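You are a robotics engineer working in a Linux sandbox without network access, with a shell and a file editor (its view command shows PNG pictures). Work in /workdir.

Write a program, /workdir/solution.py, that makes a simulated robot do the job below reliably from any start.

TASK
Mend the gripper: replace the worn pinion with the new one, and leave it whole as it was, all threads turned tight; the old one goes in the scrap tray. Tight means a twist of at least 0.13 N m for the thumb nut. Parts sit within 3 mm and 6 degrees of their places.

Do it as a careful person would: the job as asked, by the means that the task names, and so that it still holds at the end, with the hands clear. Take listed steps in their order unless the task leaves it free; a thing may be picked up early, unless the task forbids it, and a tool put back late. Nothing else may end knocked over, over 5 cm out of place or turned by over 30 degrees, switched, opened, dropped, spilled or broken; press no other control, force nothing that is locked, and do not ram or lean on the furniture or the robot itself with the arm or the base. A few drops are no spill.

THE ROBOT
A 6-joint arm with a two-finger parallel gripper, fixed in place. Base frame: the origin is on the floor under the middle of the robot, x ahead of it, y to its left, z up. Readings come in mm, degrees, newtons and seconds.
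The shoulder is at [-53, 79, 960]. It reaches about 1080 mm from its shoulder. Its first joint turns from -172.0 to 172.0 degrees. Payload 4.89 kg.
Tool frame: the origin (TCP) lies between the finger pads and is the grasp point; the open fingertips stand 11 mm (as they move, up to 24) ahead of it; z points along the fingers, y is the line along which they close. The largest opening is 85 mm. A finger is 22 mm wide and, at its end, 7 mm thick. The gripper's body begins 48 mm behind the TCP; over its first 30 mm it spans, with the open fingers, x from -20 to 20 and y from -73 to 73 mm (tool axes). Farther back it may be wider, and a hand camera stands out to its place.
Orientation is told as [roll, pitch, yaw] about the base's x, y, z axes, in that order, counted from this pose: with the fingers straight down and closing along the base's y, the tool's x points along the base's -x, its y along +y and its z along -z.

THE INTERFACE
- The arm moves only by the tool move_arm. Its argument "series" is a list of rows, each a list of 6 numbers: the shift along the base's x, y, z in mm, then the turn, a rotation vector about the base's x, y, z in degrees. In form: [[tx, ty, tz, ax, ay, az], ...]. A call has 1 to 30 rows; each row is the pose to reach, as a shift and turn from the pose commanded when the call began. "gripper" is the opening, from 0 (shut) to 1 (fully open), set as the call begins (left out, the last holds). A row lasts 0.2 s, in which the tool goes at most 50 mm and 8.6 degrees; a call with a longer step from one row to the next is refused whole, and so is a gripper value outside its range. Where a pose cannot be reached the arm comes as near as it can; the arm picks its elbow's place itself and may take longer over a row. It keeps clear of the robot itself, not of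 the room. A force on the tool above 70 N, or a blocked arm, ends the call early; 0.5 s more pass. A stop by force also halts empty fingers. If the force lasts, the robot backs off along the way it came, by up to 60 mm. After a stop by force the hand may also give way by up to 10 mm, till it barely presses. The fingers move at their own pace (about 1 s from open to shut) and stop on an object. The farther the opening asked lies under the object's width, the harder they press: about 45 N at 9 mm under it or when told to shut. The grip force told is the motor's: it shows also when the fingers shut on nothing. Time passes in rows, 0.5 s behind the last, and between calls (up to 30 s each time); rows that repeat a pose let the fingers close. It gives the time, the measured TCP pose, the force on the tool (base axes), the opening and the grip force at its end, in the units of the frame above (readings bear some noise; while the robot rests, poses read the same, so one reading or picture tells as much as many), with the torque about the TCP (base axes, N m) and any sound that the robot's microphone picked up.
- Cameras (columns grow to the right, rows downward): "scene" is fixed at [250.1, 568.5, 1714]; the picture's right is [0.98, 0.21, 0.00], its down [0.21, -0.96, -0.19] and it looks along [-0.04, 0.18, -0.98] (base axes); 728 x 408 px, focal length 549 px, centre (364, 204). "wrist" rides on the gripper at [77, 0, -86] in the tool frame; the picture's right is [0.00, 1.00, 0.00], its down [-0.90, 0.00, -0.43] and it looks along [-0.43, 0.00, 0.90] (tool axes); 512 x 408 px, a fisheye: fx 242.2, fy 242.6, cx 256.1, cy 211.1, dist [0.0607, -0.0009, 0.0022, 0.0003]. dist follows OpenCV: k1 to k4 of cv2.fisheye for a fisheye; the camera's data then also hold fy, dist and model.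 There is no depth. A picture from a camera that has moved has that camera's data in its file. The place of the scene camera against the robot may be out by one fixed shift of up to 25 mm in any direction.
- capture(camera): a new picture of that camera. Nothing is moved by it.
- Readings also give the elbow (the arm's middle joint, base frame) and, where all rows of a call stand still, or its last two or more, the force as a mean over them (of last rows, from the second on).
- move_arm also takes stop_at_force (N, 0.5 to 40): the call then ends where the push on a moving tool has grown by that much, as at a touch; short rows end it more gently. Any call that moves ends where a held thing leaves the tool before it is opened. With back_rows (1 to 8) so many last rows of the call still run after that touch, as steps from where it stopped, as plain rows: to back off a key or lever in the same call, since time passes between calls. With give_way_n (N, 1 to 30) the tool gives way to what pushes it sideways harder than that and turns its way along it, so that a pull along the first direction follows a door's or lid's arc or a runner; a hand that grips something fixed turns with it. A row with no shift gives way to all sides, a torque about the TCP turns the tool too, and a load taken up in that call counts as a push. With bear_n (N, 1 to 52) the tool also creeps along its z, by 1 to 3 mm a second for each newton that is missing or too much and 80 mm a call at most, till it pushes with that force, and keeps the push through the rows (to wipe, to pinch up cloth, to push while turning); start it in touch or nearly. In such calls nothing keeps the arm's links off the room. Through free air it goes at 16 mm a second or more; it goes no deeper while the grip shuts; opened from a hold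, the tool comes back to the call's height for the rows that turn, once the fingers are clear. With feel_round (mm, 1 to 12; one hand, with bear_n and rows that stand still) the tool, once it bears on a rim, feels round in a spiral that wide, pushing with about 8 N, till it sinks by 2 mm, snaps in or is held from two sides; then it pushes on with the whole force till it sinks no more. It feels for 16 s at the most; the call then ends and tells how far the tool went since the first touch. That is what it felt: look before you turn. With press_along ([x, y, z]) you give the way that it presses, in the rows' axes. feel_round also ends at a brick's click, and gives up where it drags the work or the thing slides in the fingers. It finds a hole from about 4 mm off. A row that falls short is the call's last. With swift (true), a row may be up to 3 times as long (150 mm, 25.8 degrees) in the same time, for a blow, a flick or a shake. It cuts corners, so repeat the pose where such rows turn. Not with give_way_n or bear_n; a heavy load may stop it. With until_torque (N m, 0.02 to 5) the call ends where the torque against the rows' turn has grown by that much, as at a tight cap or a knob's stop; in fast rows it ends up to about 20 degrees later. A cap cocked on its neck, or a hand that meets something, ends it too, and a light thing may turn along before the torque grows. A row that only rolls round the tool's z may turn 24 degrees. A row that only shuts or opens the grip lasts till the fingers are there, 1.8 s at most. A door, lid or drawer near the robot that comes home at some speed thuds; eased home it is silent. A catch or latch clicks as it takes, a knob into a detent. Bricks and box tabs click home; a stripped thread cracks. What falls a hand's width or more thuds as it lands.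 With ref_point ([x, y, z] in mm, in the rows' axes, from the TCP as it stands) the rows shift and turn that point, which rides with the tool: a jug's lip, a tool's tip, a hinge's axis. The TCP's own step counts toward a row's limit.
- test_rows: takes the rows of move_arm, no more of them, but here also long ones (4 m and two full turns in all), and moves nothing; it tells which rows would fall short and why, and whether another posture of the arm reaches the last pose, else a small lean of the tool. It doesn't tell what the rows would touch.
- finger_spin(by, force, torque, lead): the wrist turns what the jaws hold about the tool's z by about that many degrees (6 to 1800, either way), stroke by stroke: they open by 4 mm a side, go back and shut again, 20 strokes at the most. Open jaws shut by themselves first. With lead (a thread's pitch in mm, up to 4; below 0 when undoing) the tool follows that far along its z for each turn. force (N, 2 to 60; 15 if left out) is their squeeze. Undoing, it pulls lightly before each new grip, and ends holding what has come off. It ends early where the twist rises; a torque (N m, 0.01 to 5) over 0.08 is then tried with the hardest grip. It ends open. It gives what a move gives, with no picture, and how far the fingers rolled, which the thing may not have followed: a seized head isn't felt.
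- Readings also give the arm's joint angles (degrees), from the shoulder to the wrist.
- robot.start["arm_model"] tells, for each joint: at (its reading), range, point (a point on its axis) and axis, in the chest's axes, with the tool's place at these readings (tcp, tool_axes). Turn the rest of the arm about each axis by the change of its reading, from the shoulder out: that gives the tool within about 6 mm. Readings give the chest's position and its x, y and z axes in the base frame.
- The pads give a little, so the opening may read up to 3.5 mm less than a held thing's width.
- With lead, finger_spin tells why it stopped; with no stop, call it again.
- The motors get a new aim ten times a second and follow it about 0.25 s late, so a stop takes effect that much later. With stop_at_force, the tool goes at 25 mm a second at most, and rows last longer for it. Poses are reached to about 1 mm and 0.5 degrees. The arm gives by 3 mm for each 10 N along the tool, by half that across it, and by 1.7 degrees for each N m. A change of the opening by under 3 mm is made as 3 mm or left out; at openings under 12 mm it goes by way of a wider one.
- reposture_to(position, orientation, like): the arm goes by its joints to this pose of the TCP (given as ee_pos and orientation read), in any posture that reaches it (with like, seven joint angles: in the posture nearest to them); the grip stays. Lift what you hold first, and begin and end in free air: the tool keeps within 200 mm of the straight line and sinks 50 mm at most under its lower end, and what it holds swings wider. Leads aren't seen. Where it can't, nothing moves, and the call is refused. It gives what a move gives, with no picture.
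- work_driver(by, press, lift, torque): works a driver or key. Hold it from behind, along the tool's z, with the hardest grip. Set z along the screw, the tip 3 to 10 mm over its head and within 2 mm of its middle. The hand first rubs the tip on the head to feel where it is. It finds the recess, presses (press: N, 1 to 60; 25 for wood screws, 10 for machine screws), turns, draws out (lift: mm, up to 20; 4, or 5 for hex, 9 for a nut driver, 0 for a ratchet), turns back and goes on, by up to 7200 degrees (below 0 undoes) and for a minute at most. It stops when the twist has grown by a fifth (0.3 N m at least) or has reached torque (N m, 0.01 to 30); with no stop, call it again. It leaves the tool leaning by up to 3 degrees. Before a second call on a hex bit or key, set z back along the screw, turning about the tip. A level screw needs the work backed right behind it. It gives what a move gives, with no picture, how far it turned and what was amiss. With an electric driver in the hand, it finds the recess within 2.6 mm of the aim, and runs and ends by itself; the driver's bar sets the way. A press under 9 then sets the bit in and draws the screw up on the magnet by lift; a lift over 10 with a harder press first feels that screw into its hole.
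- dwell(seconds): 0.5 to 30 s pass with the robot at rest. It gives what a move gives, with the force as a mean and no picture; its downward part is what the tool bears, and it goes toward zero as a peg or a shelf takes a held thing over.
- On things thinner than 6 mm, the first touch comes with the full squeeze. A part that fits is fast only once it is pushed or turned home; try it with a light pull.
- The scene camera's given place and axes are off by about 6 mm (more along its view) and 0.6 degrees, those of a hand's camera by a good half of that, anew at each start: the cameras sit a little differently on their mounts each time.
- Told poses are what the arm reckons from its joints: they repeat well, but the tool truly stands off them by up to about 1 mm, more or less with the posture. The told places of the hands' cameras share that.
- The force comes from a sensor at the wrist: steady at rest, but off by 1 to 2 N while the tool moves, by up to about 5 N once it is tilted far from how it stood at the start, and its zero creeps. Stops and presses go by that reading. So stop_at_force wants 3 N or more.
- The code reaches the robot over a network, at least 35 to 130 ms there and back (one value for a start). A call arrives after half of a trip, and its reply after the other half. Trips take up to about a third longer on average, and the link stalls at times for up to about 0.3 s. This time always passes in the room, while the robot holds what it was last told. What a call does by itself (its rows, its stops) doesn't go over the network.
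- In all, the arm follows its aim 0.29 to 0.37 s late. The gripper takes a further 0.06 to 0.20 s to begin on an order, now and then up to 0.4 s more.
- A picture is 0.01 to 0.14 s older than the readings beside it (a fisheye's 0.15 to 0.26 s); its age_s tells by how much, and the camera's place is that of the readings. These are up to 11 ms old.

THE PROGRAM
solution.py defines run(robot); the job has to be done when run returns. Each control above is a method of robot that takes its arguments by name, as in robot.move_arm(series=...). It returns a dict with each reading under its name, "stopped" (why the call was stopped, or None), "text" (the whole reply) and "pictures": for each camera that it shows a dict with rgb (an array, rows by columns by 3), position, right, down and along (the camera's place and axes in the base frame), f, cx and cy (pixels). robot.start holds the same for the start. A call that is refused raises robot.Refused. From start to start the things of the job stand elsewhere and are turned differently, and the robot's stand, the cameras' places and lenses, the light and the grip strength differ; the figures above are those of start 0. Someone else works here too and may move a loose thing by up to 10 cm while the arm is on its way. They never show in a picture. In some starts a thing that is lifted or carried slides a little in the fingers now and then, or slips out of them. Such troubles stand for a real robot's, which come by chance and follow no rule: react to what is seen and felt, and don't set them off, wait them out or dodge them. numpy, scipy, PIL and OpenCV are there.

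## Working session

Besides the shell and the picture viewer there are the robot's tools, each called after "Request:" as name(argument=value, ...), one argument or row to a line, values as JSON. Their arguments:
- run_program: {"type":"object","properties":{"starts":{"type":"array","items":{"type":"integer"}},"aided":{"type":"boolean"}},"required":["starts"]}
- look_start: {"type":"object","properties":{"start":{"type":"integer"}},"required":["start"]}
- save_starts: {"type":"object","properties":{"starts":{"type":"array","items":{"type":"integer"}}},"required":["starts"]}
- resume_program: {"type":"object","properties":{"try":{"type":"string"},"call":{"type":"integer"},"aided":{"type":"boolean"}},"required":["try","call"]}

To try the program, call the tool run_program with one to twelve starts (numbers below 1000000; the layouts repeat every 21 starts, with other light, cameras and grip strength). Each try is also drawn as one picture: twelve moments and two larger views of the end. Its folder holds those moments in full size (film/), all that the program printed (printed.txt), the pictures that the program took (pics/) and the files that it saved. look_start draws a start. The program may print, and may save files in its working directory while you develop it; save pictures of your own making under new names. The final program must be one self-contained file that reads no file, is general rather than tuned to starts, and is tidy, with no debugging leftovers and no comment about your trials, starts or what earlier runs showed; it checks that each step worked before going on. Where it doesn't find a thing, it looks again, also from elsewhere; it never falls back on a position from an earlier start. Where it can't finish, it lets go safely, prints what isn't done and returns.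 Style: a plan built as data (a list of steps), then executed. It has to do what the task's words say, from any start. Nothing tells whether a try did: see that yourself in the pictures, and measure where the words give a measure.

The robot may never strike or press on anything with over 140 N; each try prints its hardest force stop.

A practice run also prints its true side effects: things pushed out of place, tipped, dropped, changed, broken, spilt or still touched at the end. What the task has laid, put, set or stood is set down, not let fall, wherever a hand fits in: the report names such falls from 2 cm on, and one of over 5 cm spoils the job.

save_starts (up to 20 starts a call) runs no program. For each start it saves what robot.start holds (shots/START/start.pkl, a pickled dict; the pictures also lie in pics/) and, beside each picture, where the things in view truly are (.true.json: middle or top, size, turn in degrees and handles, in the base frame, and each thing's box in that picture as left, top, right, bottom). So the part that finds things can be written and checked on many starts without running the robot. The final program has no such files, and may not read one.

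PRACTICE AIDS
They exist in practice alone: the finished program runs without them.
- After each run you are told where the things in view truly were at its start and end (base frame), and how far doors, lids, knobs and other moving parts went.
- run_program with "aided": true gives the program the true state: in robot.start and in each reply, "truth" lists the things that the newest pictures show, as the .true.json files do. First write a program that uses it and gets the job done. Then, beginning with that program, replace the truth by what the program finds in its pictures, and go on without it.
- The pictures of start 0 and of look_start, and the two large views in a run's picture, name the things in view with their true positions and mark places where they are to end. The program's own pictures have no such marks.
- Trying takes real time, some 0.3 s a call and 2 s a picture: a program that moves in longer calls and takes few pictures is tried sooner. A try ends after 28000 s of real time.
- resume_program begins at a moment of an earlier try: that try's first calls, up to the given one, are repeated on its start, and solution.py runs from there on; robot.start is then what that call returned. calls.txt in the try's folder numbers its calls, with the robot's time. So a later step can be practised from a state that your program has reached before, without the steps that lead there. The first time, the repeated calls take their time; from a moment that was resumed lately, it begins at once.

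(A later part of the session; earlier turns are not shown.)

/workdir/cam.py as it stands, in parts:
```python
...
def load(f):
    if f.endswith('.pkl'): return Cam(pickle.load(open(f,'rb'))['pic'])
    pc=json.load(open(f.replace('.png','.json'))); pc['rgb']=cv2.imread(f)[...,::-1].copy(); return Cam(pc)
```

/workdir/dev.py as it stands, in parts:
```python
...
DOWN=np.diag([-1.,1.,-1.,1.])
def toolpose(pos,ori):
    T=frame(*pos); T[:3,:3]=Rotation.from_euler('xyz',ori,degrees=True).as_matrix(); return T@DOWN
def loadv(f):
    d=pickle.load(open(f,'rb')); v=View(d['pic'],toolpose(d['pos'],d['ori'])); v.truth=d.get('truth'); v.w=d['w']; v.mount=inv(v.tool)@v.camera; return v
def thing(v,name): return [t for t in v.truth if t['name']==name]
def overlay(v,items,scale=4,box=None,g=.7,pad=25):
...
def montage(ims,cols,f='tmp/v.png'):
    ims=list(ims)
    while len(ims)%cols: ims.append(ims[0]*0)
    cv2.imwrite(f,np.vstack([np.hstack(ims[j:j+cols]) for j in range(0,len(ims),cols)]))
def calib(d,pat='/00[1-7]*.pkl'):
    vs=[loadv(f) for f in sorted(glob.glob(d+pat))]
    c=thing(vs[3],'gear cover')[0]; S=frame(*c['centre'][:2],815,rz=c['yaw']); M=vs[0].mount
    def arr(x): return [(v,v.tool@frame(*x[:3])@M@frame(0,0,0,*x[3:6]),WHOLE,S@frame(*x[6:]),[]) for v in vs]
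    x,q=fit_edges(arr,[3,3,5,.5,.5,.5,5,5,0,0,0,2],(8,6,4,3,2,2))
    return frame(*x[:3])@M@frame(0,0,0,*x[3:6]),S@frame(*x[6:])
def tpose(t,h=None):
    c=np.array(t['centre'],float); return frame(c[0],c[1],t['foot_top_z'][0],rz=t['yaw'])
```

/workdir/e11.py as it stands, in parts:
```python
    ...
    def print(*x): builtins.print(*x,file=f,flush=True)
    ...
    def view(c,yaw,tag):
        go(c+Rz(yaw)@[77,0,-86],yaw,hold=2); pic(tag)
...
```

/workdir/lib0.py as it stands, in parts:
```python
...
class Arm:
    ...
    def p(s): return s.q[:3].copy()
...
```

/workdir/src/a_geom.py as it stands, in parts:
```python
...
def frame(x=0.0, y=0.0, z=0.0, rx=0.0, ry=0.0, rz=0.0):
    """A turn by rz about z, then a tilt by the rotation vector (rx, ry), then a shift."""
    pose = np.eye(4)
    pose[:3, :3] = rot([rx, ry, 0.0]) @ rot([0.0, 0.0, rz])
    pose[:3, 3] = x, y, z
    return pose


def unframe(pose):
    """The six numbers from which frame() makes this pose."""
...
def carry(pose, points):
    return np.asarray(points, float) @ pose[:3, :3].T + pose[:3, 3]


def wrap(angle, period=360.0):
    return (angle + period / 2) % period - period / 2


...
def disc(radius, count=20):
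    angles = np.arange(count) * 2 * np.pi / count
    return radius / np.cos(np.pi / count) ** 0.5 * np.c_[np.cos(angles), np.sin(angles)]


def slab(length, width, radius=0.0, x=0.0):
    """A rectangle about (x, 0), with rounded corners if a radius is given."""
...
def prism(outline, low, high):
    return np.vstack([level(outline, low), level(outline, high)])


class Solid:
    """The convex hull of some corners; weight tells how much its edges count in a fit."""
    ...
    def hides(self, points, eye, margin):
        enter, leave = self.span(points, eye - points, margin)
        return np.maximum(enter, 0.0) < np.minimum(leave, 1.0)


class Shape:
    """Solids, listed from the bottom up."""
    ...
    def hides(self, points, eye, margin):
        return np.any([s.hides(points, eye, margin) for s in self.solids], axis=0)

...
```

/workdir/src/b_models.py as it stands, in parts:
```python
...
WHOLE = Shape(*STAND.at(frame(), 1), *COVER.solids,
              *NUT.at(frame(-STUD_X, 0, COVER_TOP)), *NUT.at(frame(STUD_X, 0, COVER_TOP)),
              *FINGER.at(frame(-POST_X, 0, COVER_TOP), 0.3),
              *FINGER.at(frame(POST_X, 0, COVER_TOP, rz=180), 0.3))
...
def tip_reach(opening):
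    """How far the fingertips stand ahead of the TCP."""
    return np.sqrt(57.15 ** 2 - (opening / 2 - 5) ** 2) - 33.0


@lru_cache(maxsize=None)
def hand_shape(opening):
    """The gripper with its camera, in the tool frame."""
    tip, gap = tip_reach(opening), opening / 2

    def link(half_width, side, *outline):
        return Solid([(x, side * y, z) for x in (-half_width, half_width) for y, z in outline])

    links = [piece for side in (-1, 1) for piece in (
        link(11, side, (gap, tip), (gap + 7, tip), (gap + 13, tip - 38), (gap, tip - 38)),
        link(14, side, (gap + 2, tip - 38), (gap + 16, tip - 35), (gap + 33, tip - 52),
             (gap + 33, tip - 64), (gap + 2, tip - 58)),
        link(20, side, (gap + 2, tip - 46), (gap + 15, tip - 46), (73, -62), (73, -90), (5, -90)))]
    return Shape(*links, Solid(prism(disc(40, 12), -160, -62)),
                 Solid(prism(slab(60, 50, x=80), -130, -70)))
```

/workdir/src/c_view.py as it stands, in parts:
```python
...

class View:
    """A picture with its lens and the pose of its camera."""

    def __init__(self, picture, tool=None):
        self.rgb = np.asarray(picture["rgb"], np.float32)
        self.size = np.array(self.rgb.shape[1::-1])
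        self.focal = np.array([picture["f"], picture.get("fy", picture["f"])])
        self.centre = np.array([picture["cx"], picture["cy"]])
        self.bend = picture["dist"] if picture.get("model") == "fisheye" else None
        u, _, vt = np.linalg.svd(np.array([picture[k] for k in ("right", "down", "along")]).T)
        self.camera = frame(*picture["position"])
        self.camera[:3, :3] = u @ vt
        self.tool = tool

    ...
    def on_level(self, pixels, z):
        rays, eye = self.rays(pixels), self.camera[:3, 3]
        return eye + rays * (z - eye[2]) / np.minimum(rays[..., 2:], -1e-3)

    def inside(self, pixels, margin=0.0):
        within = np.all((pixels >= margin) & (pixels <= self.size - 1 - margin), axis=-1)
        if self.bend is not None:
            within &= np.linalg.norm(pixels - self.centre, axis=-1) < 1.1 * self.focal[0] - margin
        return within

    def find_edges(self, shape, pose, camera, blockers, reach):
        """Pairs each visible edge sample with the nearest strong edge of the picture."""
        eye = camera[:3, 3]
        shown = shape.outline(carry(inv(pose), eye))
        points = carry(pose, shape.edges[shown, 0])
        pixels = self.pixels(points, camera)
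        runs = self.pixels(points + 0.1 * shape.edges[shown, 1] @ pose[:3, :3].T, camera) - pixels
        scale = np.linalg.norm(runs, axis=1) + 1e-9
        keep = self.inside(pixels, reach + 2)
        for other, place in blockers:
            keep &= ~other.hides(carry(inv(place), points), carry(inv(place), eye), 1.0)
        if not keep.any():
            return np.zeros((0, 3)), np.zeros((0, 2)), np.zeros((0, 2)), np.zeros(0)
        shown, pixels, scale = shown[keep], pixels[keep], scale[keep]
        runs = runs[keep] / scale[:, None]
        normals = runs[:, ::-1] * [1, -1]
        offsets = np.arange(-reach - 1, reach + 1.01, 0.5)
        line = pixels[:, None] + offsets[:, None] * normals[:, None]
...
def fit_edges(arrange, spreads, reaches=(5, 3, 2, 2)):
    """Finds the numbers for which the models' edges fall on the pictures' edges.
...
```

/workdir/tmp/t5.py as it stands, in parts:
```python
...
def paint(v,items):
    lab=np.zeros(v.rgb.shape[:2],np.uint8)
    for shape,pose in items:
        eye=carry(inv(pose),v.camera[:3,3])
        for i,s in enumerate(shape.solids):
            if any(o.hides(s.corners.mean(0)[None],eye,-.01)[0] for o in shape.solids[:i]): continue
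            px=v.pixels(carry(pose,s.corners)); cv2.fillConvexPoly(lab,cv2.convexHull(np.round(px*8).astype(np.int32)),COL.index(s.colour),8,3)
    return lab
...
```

```bash
cd /workdir && cat > tmp/m2.py <<'E'
import pickle,json,numpy as np
def zmax(p):
    r=np.hypot(p[0]-60,p[1]); d=np.sqrt(r*r-134**2)-100
    return round(718+np.sqrt(813**2-d*d)) if d<813 else -1
for i in range(20):
    s=pickle.load(open(f'shots/{i}/start.pkl','rb')); t=json.load(open(f'shots/{i}/pics/000_scene.true.json'))['things']
    g=lambda n:[x for x in t if x['name']==n]; P=lambda x:np.array(x.get('centre',x.get('top'))[:2])
    c=g('gear cover')[0]; S=P(c); a=np.radians(c['yaw']); R=np.array([[np.cos(a),np.sin(a)],[-np.sin(a),np.cos(a)]])
    print(i,np.round(s['ee_pos']),round(s['joint angles'][6]),S,c['yaw'],'zmax nuts',[zmax(P(n)) for n in g('thumb nut')],'pin',*[((R@(P(p)-S)).round().tolist(),zmax(P(p))) for p in g('new pinion')],'tray',*[((R@(P(p)-S)).round().tolist(),zmax(P(p))) for p in g('scrap tray')])
print(s['arm_model'],s['chest position'],list(s.keys()))
E
python3 tmp/m2.py
```

```text
0 [ 224.  469. 1092.] 55 [210. 770.] 0.0 zmax nuts [1190, 1145] pin ([-69.0, -161.0], 1359) tray ([143.0, -4.0], 1116)
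1 [ 351.  452. 1047.] 43 [210. 870.] 0.0 zmax nuts [1000, 913] pin ([-185.0, -74.0], 1155) tray ([250.0, -110.0], 1036) ([250.0, -110.0], 1036)
2 [ 424.  440. 1129.] 37 [310. 770.] 0.0 zmax nuts [1167, 1084] pin ([-64.0, 80.0], 1007) tray ([250.0, -110.0], 1101)
3 [-122.  442. 1103.] 96 [210. 820.] 0.0 zmax nuts [1110, 1054] pin ([-140.0, -131.0], 1292) tray ([162.0, -16.0], 1027)
4 [ 558. -100. 1033.] -27 [728. 502.] -45.0 zmax nuts [1101, 1056] pin ([-195.0, -185.0], 1332) tray ([250.0, -110.0], 1140)
5 [   7.  520. 1098.] 81 [210. 820.] 0.0 zmax nuts [1110, 1054] pin ([-116.0, -180.0], 1337) tray ([141.0, -8.0], 1027)
6 [ 278.  399. 1134.] 44 [260. 720.] 0.0 zmax nuts [1246, 1193] pin ([113.0, -89.0], 1276) tray ([250.0, -110.0], 1211)
7 [-139.  428. 1133.] 98 [160. 770.] 0.0 zmax nuts [1195, 1165] pin ([143.0, 27.0], 1091) tray ([137.0, -73.0], 1239)
8 [ 208.  588. 1084.] 63 [210. 820.] 0.0 zmax nuts [1110, 1054] pin ([43.0, 114.0], -1) tray ([250.0, -110.0], 1125) ([250.0, -110.0], 1125)
9 [ 176.  486. 1088.] 61 [260. 720.] 0.0 zmax nuts [1246, 1193] pin ([-174.0, -69.0], 1328) tray ([250.0, -110.0], 1211)
10 [ -52.  536. 1118.] 88 [160. 770.] 0.0 zmax nuts [1195, 1165] pin ([-134.0, 21.0], 1163) tray ([174.0, 0.0], 1121)
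11 [ 346.  319. 1114.] 30 [110. 820.] 0.0 zmax nuts [1115, 1097] pin ([100.0, -178.0], 1321) tray ([152.0, -18.0], 1103)
12 [-221.  515. 1120.] 106 [160. 770.] 0.0 zmax nuts [1195, 1165] pin ([51.0, -165.0], 1352) tray ([138.0, -18.0], 1168)
13 [ 260.  364. 1061.] 42 [260. 820.] 0.0 zmax nuts [1099, 1019] pin ([-171.0, -105.0], 1263) tray ([20.0, -107.0], 1227)
14 [ 573.   93. 1090.] -5 [622. 467.] -45.0 zmax nuts [1249, 1232] pin ([-203.0, -165.0], 1386) tray ([250.0, -110.0], 1287) ([250.0, -110.0], 1287)
15 [ 243.  569. 1072.] 59 [160. 720.] 0.0 zmax nuts [1258, 1233] pin ([-135.0, -181.0], 1412) tray ([23.0, -131.0], 1369) ([23.0, -131.0], 1369)
16 [  94.  545. 1141.] 72 [210. 720.] 0.0 zmax nuts [1254, 1215] pin ([107.0, -118.0], 1325) tray ([250.0, -110.0], 1247)
17 [ 185.  402. 1120.] 54 [728. 502.] -45.0 zmax nuts [1101, 1056] pin ([-193.0, -9.0], 1113) tray ([55.0, -129.0], 1259)
18 [ 337.  504. 1092.] 48 [160. 820.] 0.0 zmax nuts [1115, 1079] pin ([24.0, -136.0], 1286) tray ([250.0, -110.0], 1163) ([250.0, -110.0], 1163)
19 [ 310.  515. 1079.] 50 [160. 870.] 0.0 zmax nuts [1007, 954] pin ([-80.0, -105.0], 1202) tray ([157.0, -6.0], 904)
{'at': [50.57, 9.42, 0.0, 89.14, 98.53, 90.0, 50.53], 'range': [[-170.0, 170.0], [-95.0, 112.0], [0.0, 0.0], [2.0, 164.0], [-66.0, 273.0], [-170.0, 170.0], [-175.0, 175.0]], 'point': [[60.0, 0.0, 0.0], [-46.6, 87.7, 0.0], [-46.6, 87.7, 0.0], [98.8, 58.2, 419.3], [345.0, 357.6, 361.0], [246.9, 438.2, 361.0], [310.4, 515.4, 260.9]], 'axis': [[0.0, 0.0, 1.0], [-0.7724, 0.6352, 0.0], [0.0, 0.0, 0.0], [-0.7724, 0.6352, 0.0], [0.7724, -0.6352, 0.0], [-0.6352, -0.7724, 0.0005], [-0.0002, -0.0004, -1.0]], 'slides': [False, False, False, False, False, False, False], 'tcp': [310.3, 515.4, 118.9], 'tool_axes': [[-1.0, -0.0006, 0.0002], [-0.0006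, 1.0, -0.0004], [-0.0002, -0.0004, -1.0]]} [0.0, -0.0, 960.0] ['stopped', 'text', 'clock', 'ee_pos', 'orientation', 'force', 'moment', 'grip_width', 'gripper_force', 'joint angles', 'elbow', 'chest position', 'chest axes', 'pictures', 'arm_model']
```

```bash
cd /workdir && python3 - <<'E'
s=open('src/c_view.py').read()
s=s.replace('''class View:
    """A picture with its lens and the pose of its camera."""

    def __init__(self, picture, tool=None):
        self.rgb = np.asarray(picture["rgb"], np.float32)
''','''COLOURS = ("other", "wood", "dark", "grey", "brass", "brown", "orange", "red", "blue")


def name_colours(rgb):
    """Each pixel's index in COLOURS, judged against the bench's wood to cancel the lighting."""
    logs = np.log(cv2.GaussianBlur(rgb, (0, 0), 0.7) + 6)
    tones = np.dstack([logs.mean(2), logs[..., 0] - logs[..., 1], logs[..., 1] - logs[..., 2]])
    lit = tones[tones[..., 0] > 3.8]
    counts, reds, yellows = np.histogram2d(lit[:, 1], lit[:, 2], (30, 40), ((0, 0.6), (0.15, 0.95)))
    counts = ndimage.gaussian_filter(counts, 1.5)
    peaks = np.argwhere((counts == ndimage.maximum_filter(counts, 5)) & (counts >= counts.max() / 8))
    i, j = peaks[peaks[:, 1].argmax()]
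    wood = lit[(np.abs(lit[:, 1] - reds[i]) < 0.08) & (np.abs(lit[:, 2] - yellows[j]) < 0.1)]
    light, red, yellow = np.moveaxis(tones - (np.median(wood, 0) if len(wood) else 0), 2, 0)
    rules = (("orange", (red > 0.4) & (yellow > 0.12)), ("red", red > 0.4),
             ("blue", (red < -0.33) & (yellow < -0.55) & (light > -1.9)),
             ("brass", (red > -0.05) & (yellow > 0.42)),
             ("brown", (red > 0.1) & (yellow > 0.08) & (light < -0.4)),
             ("grey", (red + yellow < -0.25) & (red > -0.33) & (light > -0.9)),
             ("dark", (light < -1.15) | (red + yellow < -0.25) & (light <= -0.9)),
             ("wood", (np.abs(red) < 0.12) & (np.abs(yellow) < 0.2)))
    return np.select([test for _, test in rules], [COLOURS.index(name) for name, _ in rules])


class View:
    """A picture with its lens, the pose of its camera and, for the wrist's, that of the hand."""

    def __init__(self, picture, hand=None):
        self.rgb = np.asarray(picture["rgb"], np.float32)
        self.colours = name_colours(self.rgb)
''').replace("self.tool = tool","self.hand = hand\n        self.blockers = []")
s=s.replace('''    def find_edges(''','''    def paint(self, shape, pose, corner=(0, 0), size=None):
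        """The shape's colours as this camera would see them, within a window."""
        width, height = self.size if size is None else size
        canvas = np.zeros((height, width), np.uint8)
        eye = carry(inv(pose), self.camera[:3, 3])
        middles = np.array([s.corners.mean(0) for s in shape.solids])
        covered = np.zeros(len(middles), bool)
        for k, solid in enumerate(shape.solids):
            if not covered[k]:
                points = np.vstack([solid.corners, solid.edges[::8, 0]])
                pixels = np.round((self.pixels(carry(pose, points)) - corner) * 8)
                cv2.fillConvexPoly(canvas, cv2.convexHull(pixels.astype(np.int32)),
                                   COLOURS.index(solid.colour), shift=3)
            covered |= solid.hides(middles, eye, -0.01)
        return canvas

    def clear(self, others=()):
        """The pixels that show neither the hand nor the given (shape, pose) pairs."""
        grid = np.stack(np.meshgrid(*map(np.arange, self.size)), -1)
        taken = sum(self.paint(*other).astype(int) for other in (*self.blockers, *others)) > 0
        return ndimage.binary_erosion(self.inside(grid) & ~np.asarray(taken), iterations=2)

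    def likeness(self, shape, pose, clear, slack):
        """Slides the shape's picture by up to slack pixels; gives the best score and its pose."""
        pixels = self.pixels(carry(pose, shape.corners))
        rim = max(2, int(0.12 * np.ptp(pixels, axis=0).min()))
        corner = np.floor(pixels.min(0)).astype(int) - 2 * rim
        size = np.ceil(pixels.max(0)).astype(int) + 2 * rim - corner
        if size.max() > 600 or not self.inside(pixels.mean(0)):
            return 0.0, pose
        canvas = self.paint(shape, pose, corner, size)
        ring = ndimage.binary_dilation(canvas > 0, iterations=rim) & (canvas == 0)
        columns, rows = (np.arange(c - slack, c + s + slack) for c, s in zip(corner, size))
        window = np.ix_(rows.clip(0, self.size[1] - 1), columns.clip(0, self.size[0] - 1))
        seen, known = self.colours[window], clear[window]
        areas = np.bincount(canvas.ravel())[1:]
        shares = areas ** 0.7 / max((areas ** 0.7).sum(), 1)
        scores = np.zeros((2 * slack + 1,) * 2)
        for index in np.flatnonzero(areas) + 1:
            share = shares[index - 1]
            stencil = share * ((canvas == index) / areas[index - 1] - ring / ring.sum())
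            evidence = np.where(known, seen == index, 0.25)
            scores += cv2.matchTemplate(evidence.astype(np.float32), stencil.astype(np.float32),
                                        cv2.TM_CCORR)
        shift = np.array(np.unravel_index(scores.argmax(), scores.shape))[::-1] - slack
        middle = carry(pose, shape.corners.mean(0))
        moved = self.on_level(self.pixels(middle) + shift, middle[2])
        return scores.max(), frame(*(moved - middle)) @ pose

    def search(self, shape, colour, stances, wanted, others=(), seeds=5):
        """Looks for the shape at blobs of its colour where wanted(point) holds.

        stances are its possible poses at x = y = 0. Returns (score, pose) pairs, the best first.
        """
        clear = self.clear(others)
        middles = [carry(stance, shape.corners.mean(0)) for stance in stances]
        height = middles[0][2]
        girth = np.ptp(shape.corners[:, :2], axis=0)
        scale = self.focal[0] / (self.camera[2, 3] - height)
        blobs = ((self.colours == COLOURS.index(colour)) & clear).astype(np.float32)
        width = max(1.5, 0.3 * girth.min() * scale)
        blobs = cv2.GaussianBlur(blobs, (0, 0), width) - cv2.GaussianBlur(blobs, (0, 0), 2.5 * width)
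        peaks = np.argwhere((blobs == ndimage.maximum_filter(blobs, int(4 * width))) & (blobs > 0.04))
        peaks = peaks[np.argsort(-blobs[tuple(peaks.T)]), ::-1]
        found = []
        for peak in [p for p in peaks if wanted(self.on_level(p, height))][:seeds]:
            tries = [self.likeness(shape, frame(*(self.on_level(peak, middle[2]) - middle)) @ stance,
                                   clear, int(0.45 * girth.max() * scale) + 2)
                     for stance, middle in zip(stances, middles)]
            tries.sort(key=lambda pair: -pair[0])
            found.append(max((self.likeness(shape, pose, clear, 4) for _, pose in tries[:4]),
                             key=lambda pair: pair[0]))
        return sorted((pair for pair in found if wanted(pair[1][:3, 3])), key=lambda pair: -pair[0])

    def find_edges(''')
s=s.replace("for other, place in blockers:","for other, place in (*self.blockers, *blockers):")
open('src/c_view.py','w').write(s)
s=open('src/b_models.py').read()
a=s.index('@lru_cache')
s=s[:a]+'''@lru_cache(maxsize=None)
def hand_shape(opening, with_camera=True):
    """The gripper in the hand's frame: origin at the TCP, z up its fingers, y across its jaws."""
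    tip, gap = -tip_reach(opening), opening / 2

    def link(half_width, side, *outline):
        return Solid([(x, side * y, z) for x in (-half_width, half_width) for y, z in outline])

    solids = [piece for side in (-1, 1) for piece in (
        link(11, side, (gap, tip), (gap + 7, tip), (gap + 13, tip + 38), (gap, tip + 38)),
        link(14, side, (gap + 1, tip + 38), (gap + 16, tip + 37), (gap + 33, tip + 52),
             (gap + 33, tip + 64), (gap + 1, tip + 58)),
        link(20, side, (gap + 1, tip + 48), (gap + 15, tip + 48), (73, 65), (73, 90), (5, 90)))]
    solids.append(Solid(prism(disc(39, 12), 64, 110)))
    if with_camera:
        solids.append(Solid(prism(slab(60, 50, x=-80), 70, 110)))
    return Shape(*solids)
'''
open('src/b_models.py','w').write(s)
s=open('dev.py').read()
s=s.replace("return T@DOWN","return T").replace(".tool",".hand").replace("v.mount=inv","v.blockers=[(hand_shape(round(v.w),False),v.hand)]; v.mount=inv")
s+='''
PAL=np.array([(255,0,255),(120,180,220),(30,30,30),(170,170,170),(0,220,255),(0,140,0),(0,110,255),(0,0,180),(220,60,0)],np.uint8)
def scene(i):
    pc=pickle.load(open(f'shots/{i}/start.pkl','rb'))['pictures']['scene']; v=View(pc); v.truth=json.load(open(f'shots/{i}/pics/000_scene.true.json'))['things']; return v
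'''
open('dev.py','w').write(s)
E
cat > tmp/t6.py <<'E'
exec(open('dev.py').read())
ims=[]
for i in range(20):
    v=scene(i); c=thing(v,'gear cover')[0]; t=time.time()
    r=v.search(WHOLE,'grey',[frame(z=815,rz=a) for a in range(-90,90,15)],lambda p:450<np.hypot(p[0]-60,p[1])<1000,seeds=8)
    print(i,round(time.time()-t,1),[(round(float(s),2),(P[:2,3]-c['centre'][:2]).round().tolist(),round(unframe(P)[5]-c['yaw'])) for s,P in r[:3]])
    if i in(1,5,15,17): ims.append(PAL[v.colours])
montage(ims,2)
E
python3 tmp/t6.py
```

```text
0 1.8 [(0.73, [-12.0, -2.0], 0), (0.19, [-291.0, 179.0], -60), (0.12, [-514.0, -164.0], 0)]
1 1.4 [(0.72, [10.0, 2.0], 0), (0.21, [365.0, -636.0], -60), (0.21, [381.0, -278.0], 0)]
2 1.4 [(0.73, [3.0, 14.0], 0), (0.2, [482.0, -260.0], 0), (0.18, [-195.0, 214.0], -60)]
3 2.4 [(0.7, [0.0, -12.0], 0), (0.18, [384.0, -354.0], -90), (0.13, [-513.0, -190.0], 0)]
4 1.5 [(0.68, [8.0, 14.0], 0), (0.25, [-158.0, -660.0], 90), (0.23, [-145.0, -647.0], 90)]
5 1.9 [(0.69, [9.0, -6.0], 0), (0.28, [-353.0, -410.0], -60), (0.24, [-673.0, -298.0], 0)]
6 3.3 [(0.76, [5.0, 2.0], 0), (0.27, [427.0, -308.0], 45), (0.27, [427.0, -308.0], 45)]
7 2.1 [(0.75, [11.0, -7.0], 0), (0.19, [53.0, 182.0], 75), (0.15, [-294.0, 210.0], -60)]
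8 1.0 [(0.69, [-5.0, 10.0], 0), (0.21, [-358.0, -298.0], 30), (0.15, [-720.0, -558.0], -45)]
9 2.6 [(0.71, [-4.0, -7.0], 0), (0.21, [418.0, -279.0], 0), (0.2, [-594.0, 102.0], -90)]
10 2.3 [(0.75, [1.0, 12.0], 0), (0.21, [-447.0, -113.0], 75), (0.21, [-122.0, 208.0], -75)]
11 2.7 [(0.72, [-7.0, -7.0], 0), (0.36, [-7.0, 4.0], -15), (0.18, [444.0, -358.0], -90)]
12 2.1 [(0.72, [1.0, 14.0], 0), (0.19, [-240.0, 172.0], -60), (0.16, [496.0, -284.0], 0)]
13 0.9 [(0.29, [-45.0, 15.0], 0), (0.17, [-547.0, -261.0], 0), (0.16, [-497.0, -265.0], 0)]
14 1.4 [(0.69, [-8.0, 4.0], 0), (0.27, [139.0, -975.0], 75), (0.21, [43.0, -426.0], 0)]
15 1.2 [(0.79, [11.0, 5.0], 0), (0.18, [-365.0, -289.0], 0), (0.17, [139.0, 157.0], 60)]
16 2.4 [(0.71, [-1.0, 7.0], 0), (0.25, [-543.0, 101.0], 30), (0.19, [57.0, 171.0], 0)]
17 2.2 [(0.72, [10.0, 4.0], 0), (0.23, [-947.0, 55.0], 60), (0.16, [-472.0, 242.0], 0)]
18 2.3 [(0.73, [11.0, 7.0], 0), (0.29, [369.0, -500.0], -60), (0.23, [677.0, -218.0], -30)]
19 1.0 [(0.73, [5.0, -0.0], 0), (0.17, [-495.0, -167.0], 0), (0.16, [-493.0, -168.0], 0)]
```

View /workdir/tmp/v.png

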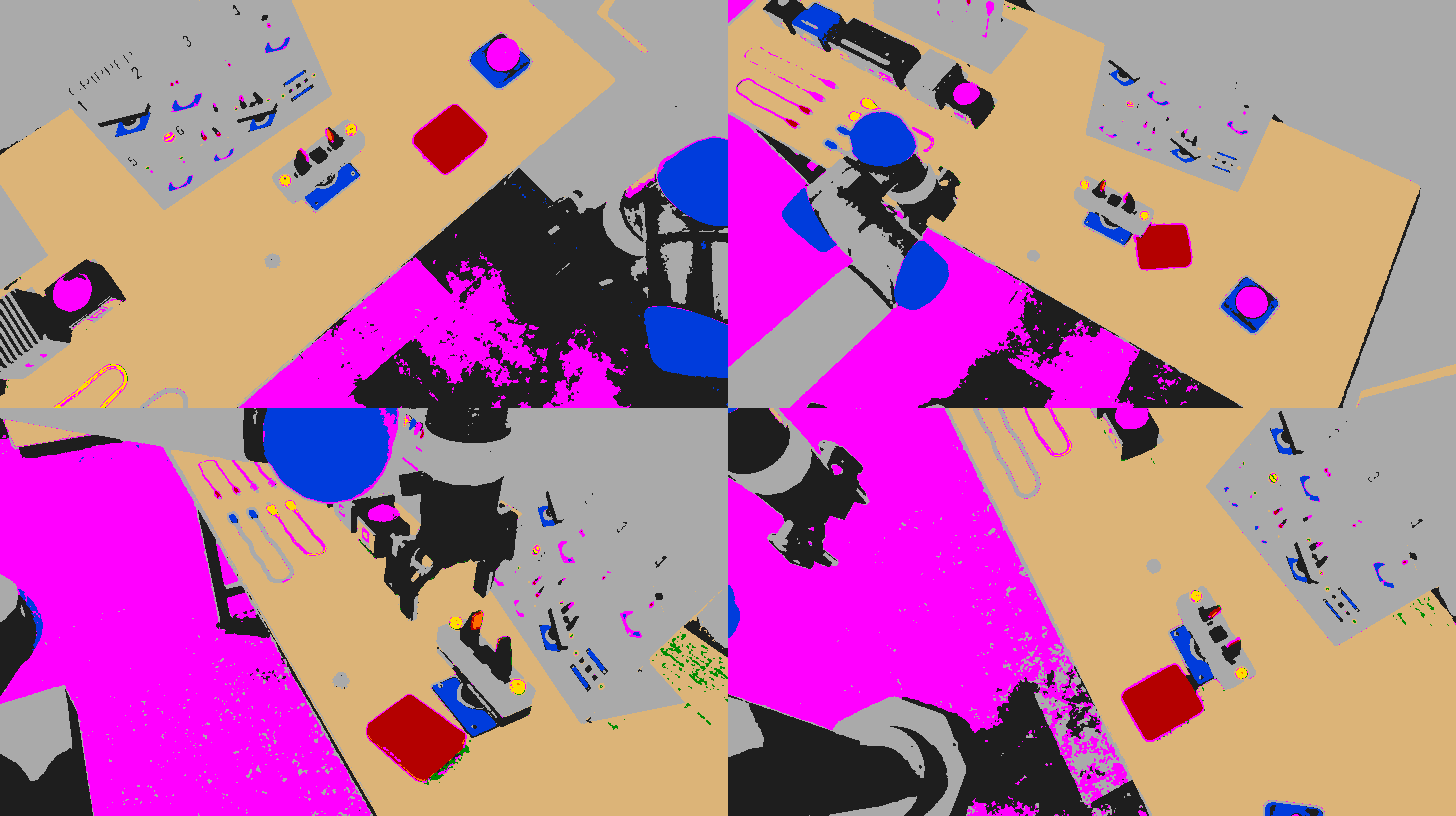

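```bash
cd /workdir && python3 - <<'E'
s=open('src/c_view.py').read()
a=s.index("    def search("); b=s.index("    def find_edges(")
s=s[:a]+'''    def blobs(self, colour, width, clear):
        """Pixels at the middles of blobs of this colour and about this width, the plainest first."""
        field = ((self.colours == COLOURS.index(colour)) & clear).astype(np.float32)
        blur = max(1.5, 0.3 * width)
        field = cv2.GaussianBlur(field, (0, 0), blur) - cv2.GaussianBlur(field, (0, 0), 2.5 * blur)
        peaks = np.argwhere((field == ndimage.maximum_filter(field, int(4 * blur))) & (field > 0.04))
        return peaks[np.argsort(-field[tuple(peaks.T)]), ::-1]

    def search(self, shape, cues, stances, wanted, others=()):
        """Looks for the shape at blobs of the cues' (colour, width) where wanted(point) holds.

        stances are its possible poses at x = y = 0. Returns (score, pose) pairs, the best first.
        """
        clear = self.clear(others)
        middles = [carry(stance, shape.corners.mean(0)) for stance in stances]
        height = middles[0][2]
        scale = self.focal[0] / (self.camera[2, 3] - height)
        slack = int(0.5 * np.ptp(shape.corners, axis=0).max() * scale) + 2
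        found = []
        for colour, width in cues:
            peaks = self.blobs(colour, width * scale, clear)
            for peak in [p for p in peaks if wanted(self.on_level(p, height))][:5]:
                tries = [self.likeness(shape, frame(*self.on_level(peak, middle[2]) - middle) @ stance,
                                       clear, slack) for stance, middle in zip(stances, middles)]
                tries.sort(key=lambda pair: -pair[0])
                found.append(max((self.likeness(shape, pose, clear, 4) for _, pose in tries[:4]),
                                 key=lambda pair: pair[0]))
        return sorted((pair for pair in found if wanted(pair[1][:3, 3])), key=lambda pair: -pair[0])

'''+s[b:]
s+='''

def fit_pose(views, shape, pose, spreads, others=(), reaches=(5, 3, 2, 2)):
    """Refines a pose: shifts along the base's axes and turns about the shape's middle."""
    middle = frame(*carry(pose, shape.corners.mean(0)))

    def moved(numbers):
        return middle @ frame(*numbers) @ inv(middle) @ pose

    numbers, agreement = fit_edges(
        lambda x: [(view, view.camera, shape, moved(x), others) for view in views], spreads, reaches)
    return moved(numbers), agreement


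def tooth_phase(view, pose):
    """The turn that brings a pinion model's teeth onto those in the picture, and how plain they are."""
    angles = np.radians(np.arange(0, 360, 2.0))
    rings = np.array([np.c_[r * np.cos(angles), r * np.sin(angles), np.full(len(angles), 8.0)]
                      for r in (12.5, 13.5, 14.5)])
    points, eye = carry(pose, rings), view.camera[:3, 3]
    shown = ~NEW_PINION.solids[-2].hides(rings, carry(inv(pose), eye), 0.5)
    for other, place in view.blockers:
        shown &= ~other.hides(carry(inv(place), points), carry(inv(place), eye), 1.0)
    blue = cv2.remap(view.rgb[..., 2], view.pixels(points).astype(np.float32), None, cv2.INTER_CUBIC)
    smooth = ndimage.gaussian_filter1d(np.array([blue * shown, shown], float), 8, mode="wrap")
    ripple = (blue - smooth[0] / np.maximum(smooth[1], 1e-3)) * shown
    wave = (ripple * np.exp(14j * (angles - np.pi / 2))).sum()
    return np.degrees(np.angle(wave)) / 14, abs(wave) / max(np.abs(ripple).sum(), 1e-3)
'''
open('src/c_view.py','w').write(s)
E
cat > tmp/t7.py <<'E'
exec(open('dev.py').read())
r=[]
for i in range(20):
    v=scene(i); c=thing(v,'gear cover')[0]
    f=v.search(WHOLE,[('brass',22)],[frame(z=815,rz=a) for a in range(-90,90,15)],lambda p:450<np.hypot(p[0]-60,p[1])<1000)
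    P,q=fit_pose([v],WHOLE,f[0][1],[20,20,30,0,0,8])
    r.append((round(float(f[0][0]),2),round(float(q),2),(P[:3,3]-[*c['centre'][:2],815]).round().astype(int).tolist()))
print(r)
res={}
for d in sorted(glob.glob('runs/014_*'))[::2]+sorted(glob.glob('runs/013_start[1238]')):
    M,S=calib(d); St=frame(*thing(loadv(d+'/004cal.pkl'),'gear cover')[0]['centre'][:2],815); off=(S[:3,3]-St[:3,3])
    fs=sorted(glob.glob(d+'/00[1-7]*.pkl'))+sorted(glob.glob(d+'/*pre.pkl'))[:4]+sorted(glob.glob(d+'/*drop.pkl'))+sorted(glob.glob(d+'/*over.pkl'))[:3]
    for f in fs:
        v=loadv(f); v.camera=v.hand@M; tag=os.path.basename(f)[3:-4]
        for name,shape,cues,st in (('new pinion',NEW_PINION,[('grey',30)],[frame(z=740)]),('gripper finger',FINGER,[('dark',24)],[frame(z=740,rz=a) for a in range(0,360,15)]),('scrap tray',TRAY,[('red',100)],[frame(z=740,rz=a) for a in range(0,180,10)])):
            if name=='scrap tray' and tag!='hi': continue
            ts=[t for t in thing(v,name) if t.get('centre',t.get('top'))[2]<800]
            if name=='gripper finger' and not ts: continue
            t0=time.time()
            found=v.search(shape,cues,st,lambda p:abs(carry(inv(S),p)[0])<420 and -225<carry(inv(S),p)[1]<150,[(WHOLE,S)])
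            for sc,P in found[:3]:
                t=min(ts,key=lambda t:np.linalg.norm(P[:2,3]-t.get('centre',t.get('top'))[:2])) if ts else None
                c=t.get('centre',t.get('top'))[:2] if t else [0,0]
                P2,q=fit_pose([v],shape,P,[3,3,0,0,0,0 if 'pin' in name else 8],[(WHOLE,S)])
                if np.linalg.norm(P[:2,3]-c)>12: res.setdefault((name,'false'),[]).append([sc,q,0,0,0,0,0]); continue
                ex=0
                if 'pin' in name:
                    ph,ex=tooth_phase(v,P2); P2=P2@frame(rz=ph); dy=wrap(unframe(P2)[5]-t['yaw'],TOOTH_PITCH)
                else: dy=wrap(unframe(P2)[5]-t['yaw'],180 if 'tray' in name else 360)
                e=carry(P2,[1 if 'fing' in name else 0,0,0])[:2]-c-off[:2]
                res.setdefault((name,tag),[]).append([sc,q,*e,dy,ex,time.time()-t0])
for k,a in sorted(res.items()):
    a=np.array(a); print(k,len(a),'\n  min',a.min(0),'\n  med',np.median(a,0),'\n  max',a.max(0))
E
python3 tmp/t7.py
```

```text
[(0.73, 0.77, [-12, -1, -8]), (0.72, 0.87, [12, 7, -11]), (0.73, 0.85, [3, 13, 2]), (0.7, 0.86, [1, -11, -1]), (0.68, 0.84, [11, 15, -6]), (0.7, 0.85, [11, -7, 3]), (0.76, 0.83, [6, 5, -4]), (0.75, 0.88, [11, -9, 5]), (0.69, 0.84, [1, 7, 14]), (0.71, 0.9, [-4, -8, 2]), (0.75, 0.86, [1, 10, 6]), (0.72, 0.88, [-6, -10, 8]), (0.73, 0.91, [3, 10, 8]), (0.66, 0.82, [-10, 17, -4]), (0.69, 0.8, [-5, 4, -8]), (0.79, 0.86, [10, 8, -4]), (0.71, 0.88, [-1, 11, -11]), (0.72, 0.88, [9, 1, 11]), (0.73, 0.89, [10, 5, 8]), (0.73, 0.87, [6, 0, 1])]
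('gripper finger', 'false') 1 
  min [0.12 0.42 0.   0.   0.   0.   0.  ] 
  med [0.12 0.42 0.   0.   0.   0.   0.  ] 
  max [0.12 0.42 0.   0.   0.   0.   0.  ]
('gripper finger', 'over') 24 
  min [ 0.52  0.65 -0.51 -0.99 -2.8   0.    0.16] 
  med [ 0.7   0.91  0.06 -0.37 -0.12  0.    0.19] 
  max [0.8  1.   0.97 0.74 0.88 0.   0.34]
('gripper finger', 'pre') 37 
  min [ 0.55  0.85 -0.82 -0.64 -1.94  0.    0.18] 
  med [ 0.82  0.93 -0.22 -0.01 -0.06  0.    0.45] 
  max [0.91 0.99 0.8  0.66 1.07 0.   0.66]
('new pinion', 'cal') 33 
  min [  0.     0.4   -7.75  -5.68 -12.75   0.03   0.08] 
  med [ 0.65  0.64 -0.75 -0.05 -0.56  0.32  0.12] 
  max [ 0.73  0.71  0.84  5.74 12.71  0.69  0.26]
('new pinion', 'drop') 8 
  min [ 0.62  0.54 -0.35  0.11 -0.85  0.57  0.07] 
  med [ 0.68  0.57 -0.04  0.18 -0.25  0.63  0.09] 
  max [0.74 0.67 0.52 0.73 0.62 0.73 0.14]
('new pinion', 'false') 161 
  min [0.08 0.   0.   0.   0.   0.   0.  ] 
  med [0.18 0.25 0.   0.   0.   0.   0.  ] 
  max [0.42 0.47 0.   0.   0.   0.   0.  ]
('new pinion', 'hi') 25 
  min [  0.18   0.39  -6.95  -1.18 -11.02   0.03   0.07] 
  med [ 0.63  0.62 -0.19  0.09  0.62  0.25  0.13] 
  max [ 0.71  0.7   1.93  6.55 11.94  0.71  0.28]
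('new pinion', 'over') 27 
  min [ 0.3   0.5  -1.6  -0.73 -2.26  0.04  0.07] 
  med [ 0.67  0.65 -0.29  0.02  0.05  0.32  0.11] 
  max [0.77 0.73 6.44 4.13 5.85 0.75 0.15]
('new pinion', 'pre') 33 
  min [  0.59   0.48  -0.67  -0.61 -12.52   0.15   0.08] 
  med [ 0.76  0.6   0.15 -0.05  0.34  0.44  0.12] 
  max [ 0.82  0.67  4.44  4.33 10.61  0.67  0.16]
('scrap tray', 'hi') 30 
  min [ 0.5   0.35 -1.89 -1.57 -0.83  0.    0.16] 
  med [ 0.88  0.57  1.09  0.69 -0.03  0.    0.24] 
  max [0.97 0.68 2.87 3.6  1.12 0.   0.37]
```

```bash
cd /workdir && cat > tmp/t8.py <<'E'
exec(open('dev.py').read())
ims=[]
for d in sorted(glob.glob('runs/014_*'))[::2]:
    M,S=calib(d); St=frame(*thing(loadv(d+'/004cal.pkl'),'gear cover')[0]['centre'][:2],815); off=(S[:3,3]-St[:3,3])
    for f in sorted(glob.glob(d+'/*pre.pkl'))[:2]+sorted(glob.glob(d+'/*over.pkl'))[1:2]+sorted(glob.glob(d+'/*carry.pkl'))[:2]:
        v=loadv(f); v.camera=v.hand@M
        t=thing(v,'new pinion')[0]; P=frame(*off)@tpose(t)
        if 'carry' in f: P=frame(*off)@frame(*t['centre'][:2],t['centre'][2]-11.5,rz=t['yaw'])
        im=overlay(v,[(NEW_PINION,P)],5,(56,56),g=1); ims.append(im)
montage(ims[:25],5)
E
python3 tmp/t8.py
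```

```text
(no output)
```

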